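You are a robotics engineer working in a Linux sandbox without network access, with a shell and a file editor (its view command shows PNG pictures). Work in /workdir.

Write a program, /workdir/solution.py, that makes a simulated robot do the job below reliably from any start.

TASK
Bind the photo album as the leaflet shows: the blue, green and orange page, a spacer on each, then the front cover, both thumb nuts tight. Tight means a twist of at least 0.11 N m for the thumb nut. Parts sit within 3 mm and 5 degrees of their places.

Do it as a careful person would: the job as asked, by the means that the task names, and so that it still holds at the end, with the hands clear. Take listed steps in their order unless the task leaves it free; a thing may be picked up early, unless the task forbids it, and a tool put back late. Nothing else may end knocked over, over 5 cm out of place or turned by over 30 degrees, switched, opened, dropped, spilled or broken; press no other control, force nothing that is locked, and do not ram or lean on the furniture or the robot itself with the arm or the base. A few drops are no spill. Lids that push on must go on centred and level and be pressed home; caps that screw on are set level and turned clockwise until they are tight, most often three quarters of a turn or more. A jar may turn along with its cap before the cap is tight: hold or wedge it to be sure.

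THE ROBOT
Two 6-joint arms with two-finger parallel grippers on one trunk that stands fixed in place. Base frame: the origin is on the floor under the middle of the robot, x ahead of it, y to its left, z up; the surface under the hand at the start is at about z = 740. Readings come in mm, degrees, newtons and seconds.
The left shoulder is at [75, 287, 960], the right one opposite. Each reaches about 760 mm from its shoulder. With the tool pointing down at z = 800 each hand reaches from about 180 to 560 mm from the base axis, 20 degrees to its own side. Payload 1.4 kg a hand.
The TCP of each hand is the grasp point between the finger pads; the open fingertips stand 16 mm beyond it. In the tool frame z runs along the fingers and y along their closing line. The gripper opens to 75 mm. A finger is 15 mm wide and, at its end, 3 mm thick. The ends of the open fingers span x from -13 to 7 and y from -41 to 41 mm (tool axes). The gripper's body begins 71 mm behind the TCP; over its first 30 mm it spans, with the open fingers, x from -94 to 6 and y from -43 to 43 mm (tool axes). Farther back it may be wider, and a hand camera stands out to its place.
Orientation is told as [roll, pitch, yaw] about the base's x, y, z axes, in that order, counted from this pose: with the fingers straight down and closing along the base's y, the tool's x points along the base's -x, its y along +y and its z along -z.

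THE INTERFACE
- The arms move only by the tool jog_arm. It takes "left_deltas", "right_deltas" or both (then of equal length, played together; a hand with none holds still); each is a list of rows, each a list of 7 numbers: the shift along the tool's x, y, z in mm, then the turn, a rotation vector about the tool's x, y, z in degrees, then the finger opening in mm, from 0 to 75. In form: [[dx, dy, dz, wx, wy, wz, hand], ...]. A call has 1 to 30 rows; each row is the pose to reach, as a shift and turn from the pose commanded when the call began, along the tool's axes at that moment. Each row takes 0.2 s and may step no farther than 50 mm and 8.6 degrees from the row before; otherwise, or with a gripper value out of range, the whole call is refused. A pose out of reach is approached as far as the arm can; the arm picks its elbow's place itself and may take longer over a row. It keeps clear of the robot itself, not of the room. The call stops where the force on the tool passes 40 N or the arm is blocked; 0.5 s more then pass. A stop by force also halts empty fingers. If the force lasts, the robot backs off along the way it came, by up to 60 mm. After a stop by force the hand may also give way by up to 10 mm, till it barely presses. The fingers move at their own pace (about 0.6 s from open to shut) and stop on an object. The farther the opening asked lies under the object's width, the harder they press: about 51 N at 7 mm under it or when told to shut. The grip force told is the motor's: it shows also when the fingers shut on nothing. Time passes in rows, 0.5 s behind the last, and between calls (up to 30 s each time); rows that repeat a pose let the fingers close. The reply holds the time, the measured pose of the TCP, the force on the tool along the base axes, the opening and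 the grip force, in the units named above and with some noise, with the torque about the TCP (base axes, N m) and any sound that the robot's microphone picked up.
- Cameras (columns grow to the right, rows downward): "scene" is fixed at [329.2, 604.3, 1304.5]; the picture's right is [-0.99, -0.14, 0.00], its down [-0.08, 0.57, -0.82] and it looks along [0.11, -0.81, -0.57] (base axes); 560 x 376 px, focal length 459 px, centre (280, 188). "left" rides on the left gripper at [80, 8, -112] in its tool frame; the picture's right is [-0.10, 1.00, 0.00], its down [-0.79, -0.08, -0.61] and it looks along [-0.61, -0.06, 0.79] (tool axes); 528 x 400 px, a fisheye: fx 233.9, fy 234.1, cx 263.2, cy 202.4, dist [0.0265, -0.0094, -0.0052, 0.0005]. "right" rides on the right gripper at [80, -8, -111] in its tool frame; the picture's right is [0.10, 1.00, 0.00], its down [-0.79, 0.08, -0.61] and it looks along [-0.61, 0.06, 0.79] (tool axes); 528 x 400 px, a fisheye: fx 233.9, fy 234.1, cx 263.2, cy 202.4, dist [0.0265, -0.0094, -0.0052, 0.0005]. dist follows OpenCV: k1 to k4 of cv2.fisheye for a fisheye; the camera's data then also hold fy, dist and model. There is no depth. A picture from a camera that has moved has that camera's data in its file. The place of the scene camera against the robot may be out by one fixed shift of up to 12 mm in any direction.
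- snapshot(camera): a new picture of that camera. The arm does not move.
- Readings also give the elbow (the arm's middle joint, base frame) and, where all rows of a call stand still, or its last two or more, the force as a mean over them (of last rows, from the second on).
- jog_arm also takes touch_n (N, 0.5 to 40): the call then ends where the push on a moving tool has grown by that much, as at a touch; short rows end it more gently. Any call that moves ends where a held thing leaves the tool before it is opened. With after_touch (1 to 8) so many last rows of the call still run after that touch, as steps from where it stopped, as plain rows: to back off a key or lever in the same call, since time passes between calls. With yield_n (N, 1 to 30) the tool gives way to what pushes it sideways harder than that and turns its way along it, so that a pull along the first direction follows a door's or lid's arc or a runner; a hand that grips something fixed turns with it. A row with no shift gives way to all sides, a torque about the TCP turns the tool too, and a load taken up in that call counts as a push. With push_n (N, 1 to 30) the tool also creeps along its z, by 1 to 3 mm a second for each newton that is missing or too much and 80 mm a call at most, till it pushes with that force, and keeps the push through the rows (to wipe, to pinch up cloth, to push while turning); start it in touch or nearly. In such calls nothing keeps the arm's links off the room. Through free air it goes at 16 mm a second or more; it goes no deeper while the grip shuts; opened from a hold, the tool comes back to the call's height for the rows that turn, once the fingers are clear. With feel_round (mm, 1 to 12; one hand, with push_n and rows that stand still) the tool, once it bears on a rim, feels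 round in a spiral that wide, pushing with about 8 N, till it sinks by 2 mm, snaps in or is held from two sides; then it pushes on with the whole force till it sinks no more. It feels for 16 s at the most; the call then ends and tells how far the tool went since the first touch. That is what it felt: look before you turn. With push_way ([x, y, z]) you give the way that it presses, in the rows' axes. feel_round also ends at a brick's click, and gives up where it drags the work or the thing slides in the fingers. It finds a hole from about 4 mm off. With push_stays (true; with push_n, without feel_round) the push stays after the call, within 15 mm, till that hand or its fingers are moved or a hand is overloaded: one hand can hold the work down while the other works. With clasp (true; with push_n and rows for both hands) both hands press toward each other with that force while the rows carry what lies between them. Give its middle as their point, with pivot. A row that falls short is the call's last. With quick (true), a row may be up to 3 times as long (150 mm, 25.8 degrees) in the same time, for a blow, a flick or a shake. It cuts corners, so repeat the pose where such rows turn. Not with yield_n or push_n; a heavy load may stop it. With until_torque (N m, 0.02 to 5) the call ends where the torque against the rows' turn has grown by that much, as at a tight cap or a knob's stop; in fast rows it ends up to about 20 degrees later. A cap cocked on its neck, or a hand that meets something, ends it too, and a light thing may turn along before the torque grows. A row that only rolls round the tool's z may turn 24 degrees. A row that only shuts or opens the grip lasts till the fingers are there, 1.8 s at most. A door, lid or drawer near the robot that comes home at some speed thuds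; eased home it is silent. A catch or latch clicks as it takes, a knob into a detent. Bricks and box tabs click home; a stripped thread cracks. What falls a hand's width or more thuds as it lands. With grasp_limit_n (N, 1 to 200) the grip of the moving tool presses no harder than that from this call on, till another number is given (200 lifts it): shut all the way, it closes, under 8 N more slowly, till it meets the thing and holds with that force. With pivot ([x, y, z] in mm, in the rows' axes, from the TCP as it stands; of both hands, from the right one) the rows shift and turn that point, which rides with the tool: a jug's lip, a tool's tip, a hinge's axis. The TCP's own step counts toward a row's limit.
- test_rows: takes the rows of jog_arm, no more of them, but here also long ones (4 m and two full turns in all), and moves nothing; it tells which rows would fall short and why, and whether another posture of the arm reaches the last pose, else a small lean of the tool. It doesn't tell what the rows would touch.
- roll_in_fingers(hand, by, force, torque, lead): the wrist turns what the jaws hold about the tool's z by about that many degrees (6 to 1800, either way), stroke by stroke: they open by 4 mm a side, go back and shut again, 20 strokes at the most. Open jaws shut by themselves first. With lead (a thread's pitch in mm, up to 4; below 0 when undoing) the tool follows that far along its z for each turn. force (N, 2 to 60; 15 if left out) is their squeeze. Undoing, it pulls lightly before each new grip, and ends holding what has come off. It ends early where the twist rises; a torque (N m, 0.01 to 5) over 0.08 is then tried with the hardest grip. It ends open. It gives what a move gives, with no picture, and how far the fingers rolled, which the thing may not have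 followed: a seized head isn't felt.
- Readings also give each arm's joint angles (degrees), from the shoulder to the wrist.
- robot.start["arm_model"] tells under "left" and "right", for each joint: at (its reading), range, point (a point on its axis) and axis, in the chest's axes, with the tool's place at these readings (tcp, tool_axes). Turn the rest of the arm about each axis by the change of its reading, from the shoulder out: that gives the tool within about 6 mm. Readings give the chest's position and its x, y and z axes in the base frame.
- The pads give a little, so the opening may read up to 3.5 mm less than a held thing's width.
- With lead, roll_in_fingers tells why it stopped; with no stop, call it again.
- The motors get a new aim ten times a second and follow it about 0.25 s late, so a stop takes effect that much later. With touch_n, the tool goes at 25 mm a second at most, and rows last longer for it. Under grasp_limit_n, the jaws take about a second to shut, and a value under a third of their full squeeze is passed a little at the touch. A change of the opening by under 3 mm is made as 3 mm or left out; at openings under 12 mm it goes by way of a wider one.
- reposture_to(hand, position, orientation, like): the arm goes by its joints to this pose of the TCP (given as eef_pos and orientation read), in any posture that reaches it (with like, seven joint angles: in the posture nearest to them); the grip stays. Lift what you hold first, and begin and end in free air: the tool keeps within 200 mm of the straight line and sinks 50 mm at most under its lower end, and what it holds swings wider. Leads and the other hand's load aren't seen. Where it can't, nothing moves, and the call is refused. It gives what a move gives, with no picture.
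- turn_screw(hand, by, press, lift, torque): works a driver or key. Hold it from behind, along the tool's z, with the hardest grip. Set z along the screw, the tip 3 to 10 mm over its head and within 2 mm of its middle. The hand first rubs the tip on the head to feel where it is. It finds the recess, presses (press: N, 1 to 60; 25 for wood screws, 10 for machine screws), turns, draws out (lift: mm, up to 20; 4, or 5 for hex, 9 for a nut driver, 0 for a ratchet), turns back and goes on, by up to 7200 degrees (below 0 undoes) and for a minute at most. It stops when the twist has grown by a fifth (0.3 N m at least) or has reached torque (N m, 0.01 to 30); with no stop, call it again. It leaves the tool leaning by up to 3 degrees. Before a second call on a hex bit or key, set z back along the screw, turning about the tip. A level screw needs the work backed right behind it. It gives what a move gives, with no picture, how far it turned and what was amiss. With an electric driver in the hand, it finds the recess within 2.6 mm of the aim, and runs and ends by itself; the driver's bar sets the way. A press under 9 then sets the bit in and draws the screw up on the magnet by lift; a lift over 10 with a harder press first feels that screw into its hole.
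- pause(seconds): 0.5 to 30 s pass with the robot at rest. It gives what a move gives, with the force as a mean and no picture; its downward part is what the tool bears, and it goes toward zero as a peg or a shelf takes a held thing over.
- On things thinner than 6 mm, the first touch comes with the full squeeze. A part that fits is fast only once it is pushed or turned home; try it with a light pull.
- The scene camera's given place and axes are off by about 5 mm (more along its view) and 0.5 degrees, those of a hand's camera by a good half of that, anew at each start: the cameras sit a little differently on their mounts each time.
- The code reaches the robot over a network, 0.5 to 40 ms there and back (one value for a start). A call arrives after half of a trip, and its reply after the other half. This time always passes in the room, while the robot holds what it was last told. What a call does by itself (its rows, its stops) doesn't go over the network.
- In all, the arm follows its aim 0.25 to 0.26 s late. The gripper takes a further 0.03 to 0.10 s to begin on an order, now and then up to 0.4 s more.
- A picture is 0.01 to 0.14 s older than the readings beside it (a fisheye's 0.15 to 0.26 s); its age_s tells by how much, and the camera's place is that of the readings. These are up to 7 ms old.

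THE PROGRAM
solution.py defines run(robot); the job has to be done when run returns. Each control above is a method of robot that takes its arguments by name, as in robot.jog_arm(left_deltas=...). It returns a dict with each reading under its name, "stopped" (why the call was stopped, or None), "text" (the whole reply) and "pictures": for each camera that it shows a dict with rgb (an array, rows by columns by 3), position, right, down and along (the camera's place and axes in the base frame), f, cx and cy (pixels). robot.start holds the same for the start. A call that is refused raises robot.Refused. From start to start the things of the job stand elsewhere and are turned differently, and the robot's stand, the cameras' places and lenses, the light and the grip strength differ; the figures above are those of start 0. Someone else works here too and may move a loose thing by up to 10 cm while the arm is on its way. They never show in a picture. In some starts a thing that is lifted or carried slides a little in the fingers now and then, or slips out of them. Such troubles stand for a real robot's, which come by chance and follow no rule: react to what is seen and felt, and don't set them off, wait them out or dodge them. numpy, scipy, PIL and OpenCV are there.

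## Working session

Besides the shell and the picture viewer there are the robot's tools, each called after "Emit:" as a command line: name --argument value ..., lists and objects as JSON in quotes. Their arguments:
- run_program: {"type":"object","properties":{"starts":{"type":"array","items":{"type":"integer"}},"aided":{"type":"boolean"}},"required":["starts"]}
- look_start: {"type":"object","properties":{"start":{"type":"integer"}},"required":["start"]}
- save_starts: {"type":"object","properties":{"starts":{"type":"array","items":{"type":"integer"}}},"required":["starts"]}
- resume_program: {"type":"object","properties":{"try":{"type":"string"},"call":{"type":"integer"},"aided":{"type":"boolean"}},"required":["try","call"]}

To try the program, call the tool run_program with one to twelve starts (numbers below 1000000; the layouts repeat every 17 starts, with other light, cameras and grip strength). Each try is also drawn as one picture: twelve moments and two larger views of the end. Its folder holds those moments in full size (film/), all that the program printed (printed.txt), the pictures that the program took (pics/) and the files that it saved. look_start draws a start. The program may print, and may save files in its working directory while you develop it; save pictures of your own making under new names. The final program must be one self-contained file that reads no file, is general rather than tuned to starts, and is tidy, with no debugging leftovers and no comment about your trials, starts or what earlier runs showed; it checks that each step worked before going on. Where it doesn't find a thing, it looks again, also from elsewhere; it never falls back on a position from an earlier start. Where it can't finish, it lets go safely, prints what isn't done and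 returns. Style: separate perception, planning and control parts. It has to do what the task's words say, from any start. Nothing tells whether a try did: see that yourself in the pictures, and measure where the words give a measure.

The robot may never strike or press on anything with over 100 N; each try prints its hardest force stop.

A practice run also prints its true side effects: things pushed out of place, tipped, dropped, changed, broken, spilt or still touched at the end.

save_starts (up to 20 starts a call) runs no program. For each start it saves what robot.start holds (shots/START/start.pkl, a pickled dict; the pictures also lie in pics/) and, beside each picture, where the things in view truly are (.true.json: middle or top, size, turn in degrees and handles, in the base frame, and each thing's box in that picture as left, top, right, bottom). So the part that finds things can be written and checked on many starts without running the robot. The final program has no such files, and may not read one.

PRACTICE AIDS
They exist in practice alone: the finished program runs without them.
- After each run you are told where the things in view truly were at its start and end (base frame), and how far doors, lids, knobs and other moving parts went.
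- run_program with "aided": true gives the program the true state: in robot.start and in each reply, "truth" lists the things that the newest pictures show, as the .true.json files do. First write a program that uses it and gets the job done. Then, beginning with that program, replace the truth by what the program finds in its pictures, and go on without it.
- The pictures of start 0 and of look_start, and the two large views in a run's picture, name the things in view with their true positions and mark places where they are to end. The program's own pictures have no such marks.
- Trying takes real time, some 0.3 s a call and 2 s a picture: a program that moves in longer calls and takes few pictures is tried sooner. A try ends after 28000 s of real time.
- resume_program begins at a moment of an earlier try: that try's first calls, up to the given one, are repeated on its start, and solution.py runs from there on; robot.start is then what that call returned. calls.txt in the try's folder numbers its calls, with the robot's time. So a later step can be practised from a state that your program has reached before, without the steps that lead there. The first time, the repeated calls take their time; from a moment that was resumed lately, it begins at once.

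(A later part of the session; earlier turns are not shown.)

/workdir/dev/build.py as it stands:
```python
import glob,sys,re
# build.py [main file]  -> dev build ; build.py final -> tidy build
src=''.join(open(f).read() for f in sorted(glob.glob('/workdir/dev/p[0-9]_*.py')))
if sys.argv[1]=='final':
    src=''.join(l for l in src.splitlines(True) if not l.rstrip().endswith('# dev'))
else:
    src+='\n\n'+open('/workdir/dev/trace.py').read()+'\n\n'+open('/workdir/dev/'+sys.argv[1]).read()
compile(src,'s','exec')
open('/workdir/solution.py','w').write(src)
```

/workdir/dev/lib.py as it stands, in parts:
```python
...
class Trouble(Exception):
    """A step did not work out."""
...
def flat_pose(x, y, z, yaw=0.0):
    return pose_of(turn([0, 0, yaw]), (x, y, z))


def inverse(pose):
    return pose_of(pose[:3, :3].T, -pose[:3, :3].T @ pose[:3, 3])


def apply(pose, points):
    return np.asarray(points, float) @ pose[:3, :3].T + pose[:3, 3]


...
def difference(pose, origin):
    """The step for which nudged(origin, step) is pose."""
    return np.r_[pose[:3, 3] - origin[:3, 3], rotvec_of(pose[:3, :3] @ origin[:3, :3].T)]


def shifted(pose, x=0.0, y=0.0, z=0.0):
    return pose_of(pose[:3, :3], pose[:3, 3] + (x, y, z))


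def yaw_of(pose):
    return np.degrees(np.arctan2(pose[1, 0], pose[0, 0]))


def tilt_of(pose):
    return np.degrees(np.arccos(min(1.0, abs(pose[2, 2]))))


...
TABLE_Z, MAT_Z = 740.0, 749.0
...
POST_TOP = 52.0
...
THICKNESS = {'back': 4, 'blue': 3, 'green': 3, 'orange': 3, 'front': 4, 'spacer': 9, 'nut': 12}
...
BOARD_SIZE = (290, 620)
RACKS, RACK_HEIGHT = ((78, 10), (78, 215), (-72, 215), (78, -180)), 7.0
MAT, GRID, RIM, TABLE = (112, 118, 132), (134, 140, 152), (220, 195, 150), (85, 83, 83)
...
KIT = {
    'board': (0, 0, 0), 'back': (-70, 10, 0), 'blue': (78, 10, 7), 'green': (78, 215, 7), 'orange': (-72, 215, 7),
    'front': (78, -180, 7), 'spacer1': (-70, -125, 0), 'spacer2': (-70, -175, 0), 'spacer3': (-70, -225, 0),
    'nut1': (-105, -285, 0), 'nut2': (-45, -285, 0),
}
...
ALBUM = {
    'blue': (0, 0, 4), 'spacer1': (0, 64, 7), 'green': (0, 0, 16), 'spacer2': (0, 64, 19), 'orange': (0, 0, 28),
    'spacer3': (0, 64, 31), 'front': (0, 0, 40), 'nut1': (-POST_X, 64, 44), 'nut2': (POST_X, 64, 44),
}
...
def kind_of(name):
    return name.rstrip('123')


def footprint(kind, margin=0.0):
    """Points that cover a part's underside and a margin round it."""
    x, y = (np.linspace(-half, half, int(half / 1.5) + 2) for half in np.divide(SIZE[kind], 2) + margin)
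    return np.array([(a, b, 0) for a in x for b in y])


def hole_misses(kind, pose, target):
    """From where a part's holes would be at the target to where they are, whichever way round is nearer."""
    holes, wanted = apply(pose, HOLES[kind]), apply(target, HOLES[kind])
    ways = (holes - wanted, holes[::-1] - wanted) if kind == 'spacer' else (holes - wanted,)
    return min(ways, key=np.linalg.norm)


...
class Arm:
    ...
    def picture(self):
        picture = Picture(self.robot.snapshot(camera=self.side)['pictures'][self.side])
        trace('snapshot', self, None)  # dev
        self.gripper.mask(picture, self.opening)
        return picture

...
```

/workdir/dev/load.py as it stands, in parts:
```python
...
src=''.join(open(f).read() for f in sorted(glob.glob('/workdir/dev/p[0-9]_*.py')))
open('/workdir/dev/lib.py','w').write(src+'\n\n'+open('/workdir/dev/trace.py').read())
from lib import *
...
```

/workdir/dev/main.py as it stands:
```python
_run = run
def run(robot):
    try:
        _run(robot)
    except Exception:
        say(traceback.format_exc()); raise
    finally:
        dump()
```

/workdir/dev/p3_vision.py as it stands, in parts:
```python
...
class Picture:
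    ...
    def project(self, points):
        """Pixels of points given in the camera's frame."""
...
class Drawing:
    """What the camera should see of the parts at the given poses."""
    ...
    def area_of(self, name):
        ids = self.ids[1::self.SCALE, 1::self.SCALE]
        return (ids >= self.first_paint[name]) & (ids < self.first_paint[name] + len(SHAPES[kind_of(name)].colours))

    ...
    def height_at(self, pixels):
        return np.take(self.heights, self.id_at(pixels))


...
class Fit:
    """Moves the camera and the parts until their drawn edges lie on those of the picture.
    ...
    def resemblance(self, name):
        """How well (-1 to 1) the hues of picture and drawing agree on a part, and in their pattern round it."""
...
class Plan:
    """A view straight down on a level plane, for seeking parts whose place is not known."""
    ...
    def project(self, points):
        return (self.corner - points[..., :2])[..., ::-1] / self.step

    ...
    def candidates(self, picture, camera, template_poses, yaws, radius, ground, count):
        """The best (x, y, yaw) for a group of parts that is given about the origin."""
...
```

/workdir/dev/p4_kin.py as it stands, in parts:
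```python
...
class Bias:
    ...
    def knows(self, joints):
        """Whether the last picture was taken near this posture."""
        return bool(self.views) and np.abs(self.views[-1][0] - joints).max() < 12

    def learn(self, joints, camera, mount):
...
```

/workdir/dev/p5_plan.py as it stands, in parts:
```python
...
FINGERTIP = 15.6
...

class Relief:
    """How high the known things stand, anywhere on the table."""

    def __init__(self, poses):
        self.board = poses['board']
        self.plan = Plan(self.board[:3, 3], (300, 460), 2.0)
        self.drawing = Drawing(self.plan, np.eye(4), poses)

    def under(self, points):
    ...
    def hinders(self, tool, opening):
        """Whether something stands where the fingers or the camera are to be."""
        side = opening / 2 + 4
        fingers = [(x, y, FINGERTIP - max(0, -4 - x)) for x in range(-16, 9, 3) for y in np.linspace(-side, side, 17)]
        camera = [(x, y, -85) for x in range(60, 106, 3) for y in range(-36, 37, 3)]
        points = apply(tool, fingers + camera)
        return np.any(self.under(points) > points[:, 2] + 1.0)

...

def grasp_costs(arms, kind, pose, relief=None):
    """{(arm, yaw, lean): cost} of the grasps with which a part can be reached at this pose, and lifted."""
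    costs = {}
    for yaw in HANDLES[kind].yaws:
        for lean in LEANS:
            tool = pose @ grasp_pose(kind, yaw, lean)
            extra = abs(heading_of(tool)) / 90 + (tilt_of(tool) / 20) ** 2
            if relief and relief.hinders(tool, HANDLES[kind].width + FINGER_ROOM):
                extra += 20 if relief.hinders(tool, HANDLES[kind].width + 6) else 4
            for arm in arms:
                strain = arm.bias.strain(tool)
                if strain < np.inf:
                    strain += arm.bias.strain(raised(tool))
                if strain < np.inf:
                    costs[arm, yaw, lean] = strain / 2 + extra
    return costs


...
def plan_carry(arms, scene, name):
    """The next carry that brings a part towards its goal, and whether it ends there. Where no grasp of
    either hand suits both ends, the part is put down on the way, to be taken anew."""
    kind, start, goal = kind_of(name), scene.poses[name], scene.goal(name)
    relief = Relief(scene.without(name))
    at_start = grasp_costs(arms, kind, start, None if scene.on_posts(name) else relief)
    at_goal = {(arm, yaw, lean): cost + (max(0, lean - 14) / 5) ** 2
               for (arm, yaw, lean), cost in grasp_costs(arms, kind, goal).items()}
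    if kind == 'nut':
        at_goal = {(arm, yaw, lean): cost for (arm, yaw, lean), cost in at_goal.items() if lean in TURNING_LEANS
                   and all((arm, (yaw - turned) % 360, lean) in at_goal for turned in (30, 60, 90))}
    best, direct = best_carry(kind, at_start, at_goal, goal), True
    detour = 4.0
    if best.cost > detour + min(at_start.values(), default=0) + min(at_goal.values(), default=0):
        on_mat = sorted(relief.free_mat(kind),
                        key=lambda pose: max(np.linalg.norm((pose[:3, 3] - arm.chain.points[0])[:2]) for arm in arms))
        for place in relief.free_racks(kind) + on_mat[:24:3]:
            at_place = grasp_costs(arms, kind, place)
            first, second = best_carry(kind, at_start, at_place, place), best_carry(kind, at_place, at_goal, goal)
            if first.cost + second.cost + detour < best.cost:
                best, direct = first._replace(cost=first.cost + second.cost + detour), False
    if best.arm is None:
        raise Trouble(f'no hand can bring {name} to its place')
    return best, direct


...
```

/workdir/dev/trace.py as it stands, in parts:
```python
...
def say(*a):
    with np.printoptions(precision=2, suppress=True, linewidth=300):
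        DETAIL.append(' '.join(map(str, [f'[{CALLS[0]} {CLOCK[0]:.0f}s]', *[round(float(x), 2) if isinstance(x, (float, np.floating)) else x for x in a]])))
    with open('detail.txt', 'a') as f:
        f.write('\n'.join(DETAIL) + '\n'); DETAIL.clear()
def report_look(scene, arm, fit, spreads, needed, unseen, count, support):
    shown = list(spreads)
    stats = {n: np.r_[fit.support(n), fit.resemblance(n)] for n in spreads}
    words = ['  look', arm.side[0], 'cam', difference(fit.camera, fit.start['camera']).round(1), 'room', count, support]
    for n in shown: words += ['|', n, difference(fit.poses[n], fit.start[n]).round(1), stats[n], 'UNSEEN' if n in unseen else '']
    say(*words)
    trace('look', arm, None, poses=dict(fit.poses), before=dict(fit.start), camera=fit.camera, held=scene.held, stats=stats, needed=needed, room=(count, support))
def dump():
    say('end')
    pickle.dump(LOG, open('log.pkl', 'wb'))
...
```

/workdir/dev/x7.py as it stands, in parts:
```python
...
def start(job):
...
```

```bash
cd /workdir/dev; export OMP_NUM_THREADS=1 OPENBLAS_NUM_THREADS=1; cat > p3_world.py <<'E'
# ======================================================================
# Perception: finding the things and keeping track of them
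# ======================================================================

def spread_of(level, height=0.01, tilt=0.01, yaw=0.01):
    return np.array([level, level, height, tilt, tilt, yaw])


CAMERA_NEAR, CAMERA_FAR = spread_of(3, 3, 1, 1), spread_of(15, 15, 4, 4)
LYING, LEANING, TUMBLED = spread_of(4, 0.5, 0.4, 4), spread_of(4, 3, 3, 4), spread_of(10, 12, 10, 8)
STACKED, THREADED = spread_of(0.8, 0.2, 0.2, 0.8), spread_of(0.7, 3, 1.5, 1)
GRIPPED, BETWEEN_BLOCKS = spread_of(1, 1, 2, 2), spread_of(0.8, yaw=0.6)

# For each kind, the least that a picture must offer: edge samples in view, their support for a part
# that is being followed, and their support and the likeness of the colours for a part that is sought.
Proof = namedtuple('Proof', 'count followed sought pattern')
PROOFS = {
    'back': Proof(30, 0.4, 0.55, 0.7), 'front': Proof(70, 0.36, 0.37, 0.84),
    'blue': Proof(70, 0.42, 0.48, 0.73), 'green': Proof(70, 0.4, 0.42, 0.72), 'orange': Proof(70, 0.42, 0.48, 0.73),
    'spacer': Proof(25, 0.45, 0.62, 0.85), 'nut': Proof(10, 0.25, 0.45, 0.76),
}


def spread_for(name, spread):
    """A nut shows too little for its tilt or turn to be told, and its height only where a post holds it."""
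    if kind_of(name) != 'nut':
        return spread
    return spread_of(0.3, 3) if spread is THREADED else spread_of(spread[0])


def confirmed(fit, name, sought=False):
    """Whether the picture bears out a part where the fit has put it."""
    proof = PROOFS[kind_of(name)]
    (count, support), (hue, pattern) = fit.support(name), fit.resemblance(name)
    if count < proof.count or hue < 0.6:
        return False
    return support >= proof.sought and pattern >= proof.pattern if sought else support >= proof.followed


class Relief:
    """How high the known things stand, anywhere on the table."""

    def __init__(self, poses):
        self.board = poses['board']
        self.plan = Plan(self.board[:3, 3], (300, 460), 2.0)
        self.drawing = Drawing(self.plan, np.eye(4), poses)

    def under(self, points):
        return self.drawing.height_at(self.plan.project(points))


def find_board(picture, camera, layout):
    """The pose of the board, on which things lie as in `layout`, if the camera is where it is thought to be."""
    plan = Plan((430, 0, MAT_Z + 4), (330, 620), 5)
    for x, y, yaw in plan.candidates(picture, camera, layout, np.arange(-32, 33, 4), (300, 360), TABLE, 4):
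        board = flat_pose(x, y, MAT_Z, yaw)
        poses = {name: board @ pose for name, pose in layout.items()}
        fit = Fit(picture, camera, poses, {'camera': CAMERA_FAR}, Fit.WIDE)
        count, support = fit.support(*layout)
        if count > 400 and support > 0.45:
            return camera @ inverse(fit.camera) @ board
    return None


def guesses_for(picture, camera, others, name):
    """Level poses, low down and as high as the posts, at which the picture looks much like a part."""
    kind, board, eye = kind_of(name), others['board'], camera[:3, 3]
    step, period, radius = {'nut': (1.5, 10, 16), 'spacer': (2.0, 180, 62)}.get(kind, (3.0, 360, 100))
    ground = Drawing(picture, camera, others)
    for level in (MAT_Z + KIT[name][2], MAT_Z + 38):
        plan = Plan((*board[:2, 3], level + THICKNESS[kind]), (250, 420), step)
        yaws = np.arange(0, period, 10)
        for x, y, yaw in plan.candidates(picture, camera, {name: np.eye(4)}, yaws, (radius,) * 2, MAT, 4):
            guess = flat_pose(x, y, level, yaw)
            if kind == 'nut':
                z = np.percentile(ground.height_at(picture.project(apply(inverse(camera) @ guess, footprint(kind, -4)))), 60)
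                guess = shifted(guess, *((x, y, plan.z) - eye) * (z - level) / (plan.z - eye[2]))
            if apply(inverse(board), guess[:3, 3])[0] < BOARD_SIZE[0] / 2 + 15:
                yield guess


def best_fit(picture, camera, others, name, guesses, spread, sought):
    """The pose, fitted from one of the guesses on, at which the picture bears a part out best; or None."""
    best, best_score = None, 0.0
    for guess in guesses:
        fit = Fit(picture, camera, {**others, name: guess}, {name: spread_for(name, spread)}, Fit.COARSE[1:], [name])
        pose, score = fit.poses[name], fit.support(name)[1] + fit.resemblance(name)[1]
        note_candidate(name, fit, spread, score)  # dev
        if score > best_score and confirmed(fit, name, sought):
            best, best_score = pose, score
    return best


class Scene:
    """Where the things are. The `unsure` ones have to be sought before a hand goes for them."""

    def __init__(self):
        self.poses = {name: flat_pose(*place) for name, place in KIT.items()}
        self.unsure, self.stacked = set(KIT) - {'board'}, []
        self.held = self.in_hand = self.as_gripped = None
        self.slid = False

    def layout(self):
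        return {name: inverse(self.poses['board']) @ pose for name, pose in self.poses.items()}

    def place_board(self, pose):
        board = flat_pose(pose[0, 3], pose[1, 3], MAT_Z, yaw_of(pose))
        self.poses = {name: board @ on_board for name, on_board in self.layout().items()}

    def without(self, name):
        return {other: pose for other, pose in self.poses.items() if other != name}

    def goal(self, name):
        back = self.poses['back']
        return flat_pose(back[0, 3], back[1, 3], MAT_Z, yaw_of(back)) @ flat_pose(*ALBUM[name])

    def on_posts(self, name):
        if name not in ALBUM:
            return False
        misses = hole_misses(kind_of(name), self.poses[name], self.goal(name))
        return np.linalg.norm(misses[:, :2], axis=1).max() < 2.8 and misses[:, 2].max() < POST_TOP - ALBUM[name][2] - 1.8

    def height(self, name):
        """How far a part's holes are above their places."""
        return hole_misses(kind_of(name), self.poses[name], self.goal(name))[:, 2].max()

    def in_place(self, name):
        return self.on_posts(name) and (kind_of(name) == 'nut' or -3.0 < self.height(name) < 1.8)

    def spread_at_rest(self, name):
        """How far a part that is not held may be from its noted pose."""
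        return THREADED if self.on_posts(name) else LYING if tilt_of(self.poses[name]) < 0.01 else LEANING

    def put(self, name, pose):
        """Notes a part's pose; one that lies nearly flat on what is under it is taken to do so exactly."""
        self.poses[name] = pose
        if name != self.held:
            underside = apply(pose, footprint(kind_of(name), -3))
            level = Relief(self.without(name)).under(underside).max()
            if np.abs(underside[:, 2] - level).max() < 2.4:
                self.poses[name] = flat_pose(pose[0, 3], pose[1, 3], level, yaw_of(pose))

    def seen_from(self, arm):
        """The held part's pose in the tool's frame. The fingers centre a nut better than a picture tells."""
        pose = inverse(arm.pose) @ self.poses[self.held]
        return shifted(pose, y=-pose[1, 3]) if kind_of(self.held) == 'nut' else pose

    def hold(self, name, arm):
        self.held, self.slid = name, False
        self.in_hand = self.as_gripped = self.seen_from(arm)

    def note_grip(self, arm):
        seen = self.seen_from(arm)
        slip = difference(seen, self.as_gripped)
        if np.linalg.norm(slip[:3]) > 1.8 or np.linalg.norm(slip[3:]) > 2.5:
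            say('SLID', slip)  # dev
            self.as_gripped, self.slid = seen, True
        self.in_hand = self.as_gripped if kind_of(self.held) == 'nut' else seen

    def follow(self, arm):
        """Carries the held part along with the arm's readings."""
        if self.held:
            self.poses[self.held] = arm.pose @ self.in_hand

    def seek(self, picture, camera, name):
        """Looks for a part on the posts, then where it was last seen and everywhere else; tells if it is found."""
        others, pose = self.without(name), None
        drawing = Drawing(picture, camera, others)
        for twin in others:
            if kind_of(twin) == kind_of(name):
                picture.hidden |= drawing.area_of(twin)
        if name in ALBUM:
            threaded = [shifted(self.goal(name), z=z) for z in np.arange(0, POST_TOP - ALBUM[name][2] + 2, 4.5)]
            pose = best_fit(picture, camera, others, name, threaded, THREADED, sought=not self.on_posts(name))
            if pose is not None and np.abs(hole_misses(kind_of(name), pose, self.goal(name))[:, :2]).max() > 2:
                pose = None
        if pose is None:
            guesses = [self.poses[name], *guesses_for(picture, camera, others, name)]
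            pose = best_fit(picture, camera, others, name, guesses, TUMBLED, sought=True)
        if pose is not None:
            say('found', name, pose[:3, 3], yaw_of(pose), tilt_of(pose), 'moved', difference(pose, self.poses[name]))  # dev
            self.put(name, pose)
            self.unsure.remove(name)
        return pose is not None

    def compare(self, picture, arm, spreads, needed, sought):
        """Fits the arm's camera and the parts in `spreads` to a picture, more widely if the room or a `needed`
        part does not match at once. Gives the room's support, the fit, and the parts that it does not bear out."""
        room = [name for name in self.poses
                if name != self.held and (name in (*spreads, 'board', 'back') or name not in self.unsure)]
        poses = {name: self.poses[name] for name in room}
        if self.held:
            poses[self.held] = arm.pose @ self.as_gripped
        first, results = Fit.MEDIUM if arm.bias.knows(arm.joints) else Fit.COARSE, []
        for levels, camera_spread, slack in ((first, CAMERA_NEAR, 1), (Fit.WIDE, CAMERA_FAR, 4)):
            free = {'camera': camera_spread, **dict.fromkeys(self.stacked, STACKED)}
            free.update({name: spread_for(name, spread) * (slack if name in needed and spread is not THREADED else 1)
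                         for name, spread in spreads.items()})
            fit = Fit(picture, arm.camera, poses, free, levels, held=self.held)
            count, support = fit.support(*room)
            unseen = {name for name in spreads if not confirmed(fit, name, sought)}
            report_look(self, arm, fit, spreads, needed, unseen, count, support)  # dev
            results.append((support if count > 150 else 0.0, fit, unseen))
            if results[-1][0] > 0.46 and not unseen.intersection(needed):
                break
        return max(results, key=lambda result: result[0] - 0.1 * len(result[2].intersection(needed)))

    def update(self, picture, arm, spreads, needed=(), sought=False):
        """Keeps what a picture bears out of the arm's pose, the held part and the parts in `spreads`;
        gives the names of the parts that it does not bear out."""
        self.poses.update({name: self.goal(name) for name in self.stacked})
        if self.held:
            spreads = {**spreads, self.held: GRIPPED}
        support, fit, unseen = self.compare(picture, arm, spreads, needed, sought)
        if support < 0.38:
            board = find_board(picture, arm.camera, self.layout())
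            if board is not None and np.linalg.norm((board - self.poses['board'])[:3, 3]) < 50:
                arm.bias.learn(arm.joints, self.poses['board'] @ inverse(board) @ arm.camera, arm.gripper.mount)
                support, fit, unseen = self.compare(picture, arm, spreads, needed, sought)
        if support < 0.38:
            self.unsure.add('board')
            raise Trouble('the board is not where it was')
        arm.bias.learn(arm.joints, fit.camera, arm.gripper.mount)
        for name in spreads.keys() - unseen:
            self.put(name, fit.poses[name])
        if self.held and self.held not in unseen:
            self.note_grip(arm)
        self.follow(arm)
        return unseen


E
python - <<'E'
s=open('p5_plan.py').read()
a=s.index('class Relief:'); b=s.index('def grasp_costs')
s=s[:a]+'''def hindered(relief, tool, opening):
    """Whether something stands where the fingers or the camera are to be."""
    side = opening / 2 + 4
    fingers = [(x, y, FINGERTIP - max(0, -4 - x)) for x in range(-16, 9, 3) for y in np.linspace(-side, side, 17)]
    camera = [(x, y, -85) for x in range(60, 106, 3) for y in range(-36, 37, 3)]
    points = apply(tool, fingers + camera)
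    return np.any(relief.under(points) > points[:, 2] + 1.0)


def free_racks(relief, kind):
    """Poses at which a page or a cover can lie on a rack."""
    poses = [relief.board @ flat_pose(x, y, RACK_HEIGHT, yaw) for x, y in RACKS for yaw in range(0, 360, 30)]
    return [pose for pose in poses if kind not in ('nut', 'spacer')
            and relief.under(apply(pose, footprint(kind))).max() < pose[2, 3] + 0.5]


def free_mat(relief, kind):
    """Poses at which a part can lie on the bare mat, with room round it."""
    inner, outer = footprint(kind), footprint(kind, 16 if kind in ('nut', 'spacer') else 5)
    poses = [relief.board @ flat_pose(x, y, 0, yaw) for x in range(-115, 116, 15) for y in range(-280, 281, 15)
             for yaw in ((0,) if kind == 'nut' else (0, 90))]
    return [pose for pose in poses if relief.under(apply(pose, outer)).max() < MAT_Z + 0.5
            and relief.under(apply(pose, inner)).min() > MAT_Z - 0.5]


'''+s[b:]
s=s.replace("relief.hinders(tool,","hindered(relief, tool,").replace("relief.free_mat(kind)","free_mat(relief, kind)").replace("relief.free_racks(kind)","free_racks(relief, kind)")
open('p5_plan.py','w').write(s)
s=open('trace.py').read()
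s=s.replace("def dump():","""CANDS = []
def note_candidate(name, fit, spread, score):
    pose = fit.poses[name]; stats = np.r_[fit.support(name), fit.resemblance(name)]
    CANDS.append((name, pose, stats, spread is THREADED, fit.start[name]))
    if score > 1.1 and not QUIET[0]: say('  candidate', name, pose[:3, 3], yaw_of(pose), tilt_of(pose), stats)
QUIET = [False]
def dump():""")
open('trace.py','w').write(s)
E
time python t37.py 015_start170 015_start173 015_start174 015_start175 015_start176 015_start177 015_start179 015_start181 015_start182 015_start184 015_start186 | cut -c8-
```

```text
('back', 'survey')     11 min [227.     0.71   0.78   0.89] 10% [230.     0.72   0.78   0.93] med [236.     0.76   0.82   0.94] ('170', 3)
('blue', 'free')       39 min [211.     0.58   0.91   0.87] 10% [241.2    0.59   0.93   0.88] med [261.     0.66   0.95   0.92] ('184', 30)
('blue', 'held')       32 min [197.     0.6    0.92   0.88] 10% [212.9    0.64   0.93   0.91] med [247.5    0.68   0.95   0.93] ('186', 46)
('blue', 'survey')     11 min [160.     0.55   0.9    0.89] 10% [163.     0.56   0.93   0.89] med [166.     0.57   0.94   0.9 ] ('176', 3)
('front', 'free')      37 min [207.     0.58   0.96   0.86] 10% [213.4    0.59   0.97   0.88] med [238.     0.7    0.97   0.92] ('173', 224)
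('front', 'held')      19 min [207.     0.55   0.96   0.87] 10% [207.     0.57   0.97   0.89] med [247.     0.6    0.97   0.9 ] ('177', 211)
('front', 'survey')    11 min [11.    0.39  0.88  0.74] 10% [14.    0.53  0.89  0.82] med [16.    0.69  0.94  0.93] ('170', 3)
('green', 'free')      37 min [208.     0.54   0.86   0.84] 10% [221.6    0.56   0.89   0.89] med [250.     0.62   0.93   0.93] ('177', 87)
('green', 'held')      30 min [189.     0.59   0.89   0.89] 10% [205.5    0.6    0.91   0.92] med [231.     0.66   0.94   0.93] ('170', 99)
('green', 'survey')    12 min [29.    0.27  0.82  0.45] 10% [31.2   0.32  0.9   0.81] med [37.5   0.39  0.94  0.92] ('175', 3)
('nut', 'free')        130 min [44.    0.49  0.87  0.09] 10% [47.    0.64  0.94  0.69] med [49.    0.74  0.98  0.88] ('186', 300)
('nut', 'survey')      15 min [46.    0.65  0.97  0.91] 10% [47.2   0.67  0.97  0.91] med [50.    0.71  0.97  0.93] ('184', 3)
('orange', 'free')     42 min [201.     0.52   0.94   0.87] 10% [206.     0.57   0.96   0.9 ] med [239.     0.69   0.97   0.91] ('170', 153)
('orange', 'held')     24 min [194.     0.63   0.96   0.88] 10% [197.3    0.66   0.96   0.88] med [205.     0.71   0.97   0.9 ] ('175', 144)
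('orange', 'survey')   11 min [175.     0.53   0.95   0.84] 10% [181.     0.59   0.95   0.85] med [216.     0.64   0.97   0.86] ('175', 3)
('room', '')           648 min [424.     0.51   0.     0.  ] 10% [644.7    0.57   0.     0.  ] med [956.     0.64   0.     0.  ] ('170', 175)
('spacer', 'free')     144 min [53.    0.5   0.92  0.88] 10% [55.    0.66  0.94  0.91] med [96.    0.75  0.95  0.94] ('184', 170)
('spacer', 'held')     102 min [38.    0.5   0.94  0.75] 10% [42.1   0.62  0.94  0.84] med [61.    0.71  0.95  0.91] ('184', 117)
('spacer', 'survey')   36 min [68.    0.53  0.9   0.9 ] 10% [86.    0.55  0.9   0.92] med [95.    0.58  0.93  0.94] ('181', 14)
real	1m14.275s
user	2m21.518s
sys	0m4.189s
```

```bash
cd /workdir/dev; ls; wc -l p*.py trace.py main.py build.py; cat p1*.py
```

```text
D.pkl
G.pkl
ana.py
ba.py
bench.pkl
bench.py
build.py
explore1.py
explore2.py
explore3.py
fing.py
fing2.py
fr.pkl
geo0.py
lib.py
load.py
main.py
mkbench.py
mont.py
o1.txt
o2.txt
old
p1_geom.py
p2_model.py
p3_vision.py
p3_world.py
p4_kin.py
p5_plan.py
p6_arm.py
p7_job.py
see.py
t1.py
t10.py
t11.py
t12.py
t13.py
t14.py
t15.py
t16.py
t2.py
t20.py
t21.py
t22.py
t23.py
t24.py
t25.py
t26.py
t27.py
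t28.py
t29.py
t3.py
t30.py
t31.py
t32.py
t33.py
t34.py
t35.py
t36.py
t37.py
t38.py
t39.py
t4.py
t40.py
t41.py
t42.py
t43.py
t44.py
t45.py
t46.py
t47.py
t48.py
t49.py
t5.py
t50.py
t6.py
t7.py
t8.py
t9.py
trace.py
x1.py
x2.py
x3.py
x4.py
x5.py
x6.py
x7.py
x8.py
xlib.py
xlib2.py
   78 p1_geom.py
  223 p2_model.py
  383 p3_vision.py
  231 p3_world.py
   92 p4_kin.py
  187 p5_plan.py
  147 p6_arm.py
  369 p7_job.py
   63 trace.py
    8 main.py
    9 build.py
 1790 total
from collections import namedtuple

import cv2
import numpy as np
from scipy.spatial.transform import Rotation


class Trouble(Exception):
    """A step did not work out."""


# ======================================================================
# Geometry helpers (poses are 4 x 4 matrices, mm and degrees)
# ======================================================================

def pose_of(rotation=np.eye(3), position=(0.0, 0.0, 0.0)):
    pose = np.eye(4)
    pose[:3, :3], pose[:3, 3] = rotation, position
    return pose


def turn(rotvec):
    return cv2.Rodrigues(np.radians(np.array(rotvec, float)))[0]


def rotvec_of(rotation):
    return Rotation.from_matrix(rotation[:3, :3]).as_rotvec(degrees=True)


def flat_pose(x, y, z, yaw=0.0):
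    return pose_of(turn([0, 0, yaw]), (x, y, z))


def inverse(pose):
    return pose_of(pose[:3, :3].T, -pose[:3, :3].T @ pose[:3, 3])


def apply(pose, points):
    return np.asarray(points, float) @ pose[:3, :3].T + pose[:3, 3]


def nudged(pose, step):
    """The pose shifted by step[:3] and turned about its own origin by step[3:] (outer axes)."""
    return pose_of(turn(step[3:]) @ pose[:3, :3], pose[:3, 3] + step[:3])


def difference(pose, origin):
    """The step for which nudged(origin, step) is pose."""
    return np.r_[pose[:3, 3] - origin[:3, 3], rotvec_of(pose[:3, :3] @ origin[:3, :3].T)]


def shifted(pose, x=0.0, y=0.0, z=0.0):
    return pose_of(pose[:3, :3], pose[:3, 3] + (x, y, z))


def yaw_of(pose):
    return np.degrees(np.arctan2(pose[1, 0], pose[0, 0]))


def tilt_of(pose):
    return np.degrees(np.arccos(min(1.0, abs(pose[2, 2]))))


def wrap(angle, period=360.0):
    return (angle + period / 2) % period - period / 2


TOOL_DOWN = np.diag([-1.0, 1.0, -1.0])


def tool_rotation(roll, pitch, yaw):
    return Rotation.from_euler('xyz', [roll, pitch, yaw], degrees=True).as_matrix() @ TOOL_DOWN


def heading_of(tool):
    return yaw_of(tool @ pose_of(TOOL_DOWN))
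```

```bash
cd /workdir/dev; cat p2*.py
```

```text
# ======================================================================
# The kit: shapes and colours. A part's frame lies in the middle of its
# underside, x away from the robot and y towards the bound edge.
# ======================================================================

TABLE_Z, MAT_Z = 740.0, 749.0
POST_X = 33.0
POST_TOP = 52.0
NUT_RUN = 2060.0  # degrees in which a nut goes down the 4 mm from the thread's start to the cover
THICKNESS = {'back': 4, 'blue': 3, 'green': 3, 'orange': 3, 'front': 4, 'spacer': 9, 'nut': 12}
SIZE = {'back': (110, 150), 'blue': (106, 146), 'green': (106, 146), 'orange': (106, 146), 'front': (110, 150),
        'spacer': (106, 18), 'nut': (20, 20)}
BOARD_SIZE = (290, 620)
RACKS, RACK_HEIGHT = ((78, 10), (78, 215), (-72, 215), (78, -180)), 7.0

MAT, GRID, RIM, TABLE = (112, 118, 132), (134, 140, 152), (220, 195, 150), (85, 83, 83)
MAROON, CREAM, WOOD = (115, 35, 45), (245, 242, 228), (195, 155, 105)
BLOCK, BRASS, DULL_BRASS, GOLD = (120, 82, 60), (175, 125, 30), (110, 75, 15), (220, 185, 100)
KNOB, WHITE, DARK = (220, 210, 198), (235, 232, 228), (22, 18, 18)
BLUE, GREEN, ORANGE = (58, 112, 178), (78, 145, 70), (205, 120, 48)


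def rectangle(x, y, size_x, size_y):
    return np.array([(-1, -1), (1, -1), (1, 1), (-1, 1)]) * (size_x / 2, size_y / 2) + (x, y)


def circle(x, y, radius, corners=24, phase=0.0):
    angle = np.radians(phase) + np.arange(corners) * 2 * np.pi / corners
    return np.c_[x + radius * np.cos(angle), y + radius * np.sin(angle)]


def rounded_square(x, y, side, radius):
    arc = circle(0, 0, radius)
    signs = [(1, 1), (-1, 1), (-1, -1), (1, -1)]
    return np.vstack([np.roll(arc, -6 * k, 0)[:7] + np.multiply(s, side / 2 - radius) + (x, y)
                      for k, s in enumerate(signs)])


def heart(x, y, width):
    t = np.linspace(0, 2 * np.pi, 40, endpoint=False)
    up = 13 * np.cos(t) - 5 * np.cos(2 * t) - 2 * np.cos(3 * t) - np.cos(4 * t)
    return np.c_[up, 16 * np.sin(t) ** 3] * width / 32 + (x, y)


def along_outline(outline, spacing, offset):
    """Points along a closed outline, about `spacing` apart, with their directions."""
    points, directions = [], []
    for a, b in zip(outline, np.roll(outline, -1, 0)):
        length = np.linalg.norm(b - a)
        count = max(1, round(length / spacing))
        points.append(a + np.outer((np.arange(count) + offset) / count, b - a))
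        directions.append(np.tile((b - a) / length, (count, 1)))
    return np.vstack(points), np.vstack(directions)


class Shape:
    """A solid as a pile of flat painted faces, with sample points on the edges worth tracking.

    A sample is `fine` if a blurred picture does not show it, and `shiny` if its colours cannot be foretold.
    `wall` is the height of a plain side that drops from it, or (below zero) rises from it."""
    SAMPLE = np.dtype([('point', float, 3), ('tangent', float, 3), ('length', float), ('paint', int),
                       ('fine', bool), ('shiny', bool), ('wall', float)])

    def __init__(self):
        self.faces, self.paint_of, self.colours, self.heights = [], [], [], []
        self.samples = np.zeros(0, self.SAMPLE)

    def paint(self, outline, levels, colour):
        corners = along_outline(outline, 8.0, 0.0)[0]
        self.faces += [np.c_[corners, np.full(len(corners), z)] for z in levels]
        self.paint_of += [len(self.colours)] * len(levels)
        self.colours.append(colour)
        self.heights.append(max(levels))

    def track(self, points, tangents, **marks):
        samples = np.zeros(len(points), self.SAMPLE)
        for field, value in dict(marks, point=points, tangent=tangents, paint=len(self.colours) - 1).items():
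            samples[field] = value
        self.samples = np.r_[self.samples, samples]

    def track_outline(self, outline, z, spacing, **marks):
        points, tangents = along_outline(outline, spacing, 0.5)
        every = max(1, round(spacing / np.linalg.norm(np.diff(points, axis=0), axis=1).mean()))
        self.track(np.insert(points, 2, z, 1)[::every], np.insert(tangents, 2, 0, 1)[::every], length=spacing, **marks)

    def face(self, outline, z, colour, spacing=None, **marks):
        self.paint(outline, [z], colour)
        if spacing:
            self.track_outline(outline, z, spacing, **marks)

    def sides(self, outline, foot, top, colour):
        self.paint(outline, np.linspace(foot, top - 0.01, int(np.ceil((top - foot) / 1.5)) + 1), colour)

    def prism(self, outline, foot, top, colour, spacing, side=None, **marks):
        self.sides(outline, foot, top, np.multiply(colour, 0.8) if side is None else side)
        if spacing and side is None:
            self.track_outline(outline, foot, spacing, wall=foot - top, fine=True)
        self.face(outline, top, colour, spacing, wall=top - foot if side is None else 0, **marks)

    def rod(self, outline, foot, top, colour, spacing):
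        """An upright piece of bright metal, known by its flanks."""
        self.sides(outline, foot, top, colour)
        points = [(x, y, z) for x, y in outline for z in np.arange(foot + spacing / 2, top, spacing)]
        self.track(points, (0, 0, 1), length=spacing, fine=True, shiny=True)


def board_shape():
    shape = Shape()
    shape.sides(rectangle(0, 0, *BOARD_SIZE), -9, -1, np.multiply(RIM, 0.8))
    shape.face(rectangle(0, 0, *BOARD_SIZE), -1, RIM, spacing=6, wall=8)
    shape.face(rectangle(0, 0, 278, 608), 0, MAT, spacing=6)
    for k in range(-5, 6):
        shape.face(rectangle(25.4 * k, 0, 0.6, 606), 0.01, GRID, spacing=16, fine=True)
    for k in range(-11, 12):
        shape.face(rectangle(0, 25.4 * k, 276, 0.6), 0.01, GRID, spacing=16, fine=True)
    for sx in (-1, 1):
        for sy in (-1, 1):
            corner = np.array([(37.5, 75.5), (55.5, 75.5), (55.5, 57.5), (63.5, 57.5), (63.5, 83.5), (37.5, 83.5)])
            shape.prism(corner * (sx, sy) + (-70, 10), 0, 3, BLOCK, spacing=4, fine=True)
    for x, y in RACKS:
        for offset in (40, -45):
            shape.prism(rectangle(x, y + offset, 70, 8), 0, RACK_HEIGHT, BLOCK, spacing=4, fine=True)
    return shape


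def back_shape():
    shape = Shape()
    shape.prism(rectangle(0, 0, 110, 150), 0, 4, MAROON, spacing=None)
    shape.face(rectangle(0, -11, 100.6, 118.8), 4.02, CREAM, spacing=4)
    for x in (-POST_X, POST_X):
        shape.rod(circle(x, 64, 2.4, 12), 4, 43, DULL_BRASS, spacing=4)
        shape.rod(circle(x, 64, 2.0, 12), 43, POST_TOP - 0.5, GOLD, spacing=2)
        shape.track_outline(circle(x, 64, 2.0, 12), POST_TOP - 0.5, 1.0, fine=True, shiny=True)
    return shape


def page_shape(colour, photos, knob):
    shape = Shape()
    shape.prism(rectangle(0, 0, 106, 146), 0, 3, colour, spacing=4)
    for x in (-POST_X, POST_X):
        shape.face(circle(x, 64, 3.0), 3.02, DARK, spacing=1.5, fine=True)
    for y in np.linspace(38.1, -61.6, 14):
        shape.face(circle(-42.55, y + 0.08, 1.4, 12), 3.02, WHITE, spacing=2.2, fine=True)
    for x in (-10.6, -19.2, -27.8):
        shape.face(rectangle(x, -42.4, 1.0, 38.5), 3.02, WHITE, spacing=8, fine=True)
    for x, y, size_x, size_y, tint in ((26.5, 24, 34.2, 40.1, photos[0]), (26, -34.2, 44.2, 62.3, photos[1])):
        shape.face(rectangle(x, y, size_x, size_y), 3.02, WHITE, spacing=6, fine=True)
        shape.face(rectangle(x, y, size_x - 2, size_y - 2), 3.04, tint)
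    shape.prism(knob, 3, 12, KNOB, side=(140, 105, 70), spacing=3)
    return shape


def front_shape():
    shape = Shape()
    shape.prism(rectangle(0, 0, 110, 150), 0, 4, MAROON, spacing=4)
    for x in (-POST_X, POST_X):
        shape.face(circle(x, 64, 3.0), 4.02, DARK, spacing=1.5, fine=True)
    shape.face(rectangle(-0.05, -13.65, 93.5, 108.8), 4.2, GOLD, spacing=4, fine=True)
    shape.face(rectangle(-0.05, -13.65, 91.5, 106.8), 4.22, MAROON)
    shape.prism(heart(8.5, -8, 38), 4, 15, (225, 190, 145), side=(130, 90, 50), spacing=3)
    return shape


def spacer_shape():
    shape = Shape()
    shape.prism(rectangle(0, 0, 106, 18), 0, 9, WOOD, spacing=3)
    for x in (-POST_X, POST_X):
        shape.face(circle(x, 0, 3.0), 9.02, DARK, spacing=1.5, fine=True)
    return shape


def nut_shape():
    shape = Shape()
    shape.sides(circle(0, 0, 6), 0, 3, DULL_BRASS)
    shape.sides(circle(0, 0, 10), 3, 12, DULL_BRASS)
    shape.track_outline(circle(0, 0, 10), 3, 2.5, shiny=True)
    shape.face(circle(0, 0, 10), 12, BRASS, spacing=2.5, shiny=True)
    shape.face(circle(0, 0, 2.5), 12.02, DARK, spacing=1.3, fine=True, shiny=True)
    return shape


SHAPES = {
    'board': board_shape(), 'back': back_shape(), 'front': front_shape(),
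    'blue': page_shape(BLUE, ((90, 120, 135), (160, 200, 215)), circle(-12, -4, 13)),
    'green': page_shape(GREEN, ((80, 95, 80), (100, 125, 125)), rounded_square(-12, -4, 24.5, 4)),
    'orange': page_shape(ORANGE, ((130, 170, 110), (95, 45, 55)), circle(-12, -4, 15, 6, 30)),
    'spacer': spacer_shape(), 'nut': nut_shape(),
}

# Where the kit is laid out on the board, in the board's frame.
KIT = {
    'board': (0, 0, 0), 'back': (-70, 10, 0), 'blue': (78, 10, 7), 'green': (78, 215, 7), 'orange': (-72, 215, 7),
    'front': (78, -180, 7), 'spacer1': (-70, -125, 0), 'spacer2': (-70, -175, 0), 'spacer3': (-70, -225, 0),
    'nut1': (-105, -285, 0), 'nut2': (-45, -285, 0),
}

# Where each part belongs, in the back cover's frame and in the order of work.
ALBUM = {
    'blue': (0, 0, 4), 'spacer1': (0, 64, 7), 'green': (0, 0, 16), 'spacer2': (0, 64, 19), 'orange': (0, 0, 28),
    'spacer3': (0, 64, 31), 'front': (0, 0, 40), 'nut1': (-POST_X, 64, 44), 'nut2': (POST_X, 64, 44),
}
POSTS = np.array([(-POST_X, 64, 0), (POST_X, 64, 0)])
HOLES = {'blue': POSTS, 'green': POSTS, 'orange': POSTS, 'front': POSTS,
         'spacer': POSTS - (0, 64, 0), 'nut': np.zeros((1, 3))}


def kind_of(name):
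    return name.rstrip('123')


def footprint(kind, margin=0.0):
    """Points that cover a part's underside and a margin round it."""
    x, y = (np.linspace(-half, half, int(half / 1.5) + 2) for half in np.divide(SIZE[kind], 2) + margin)
    return np.array([(a, b, 0) for a in x for b in y])


def hole_misses(kind, pose, target):
    """From where a part's holes would be at the target to where they are, whichever way round is nearer."""
    holes, wanted = apply(pose, HOLES[kind]), apply(target, HOLES[kind])
    ways = (holes - wanted, holes[::-1] - wanted) if kind == 'spacer' else (holes - wanted,)
    return min(ways, key=np.linalg.norm)
```

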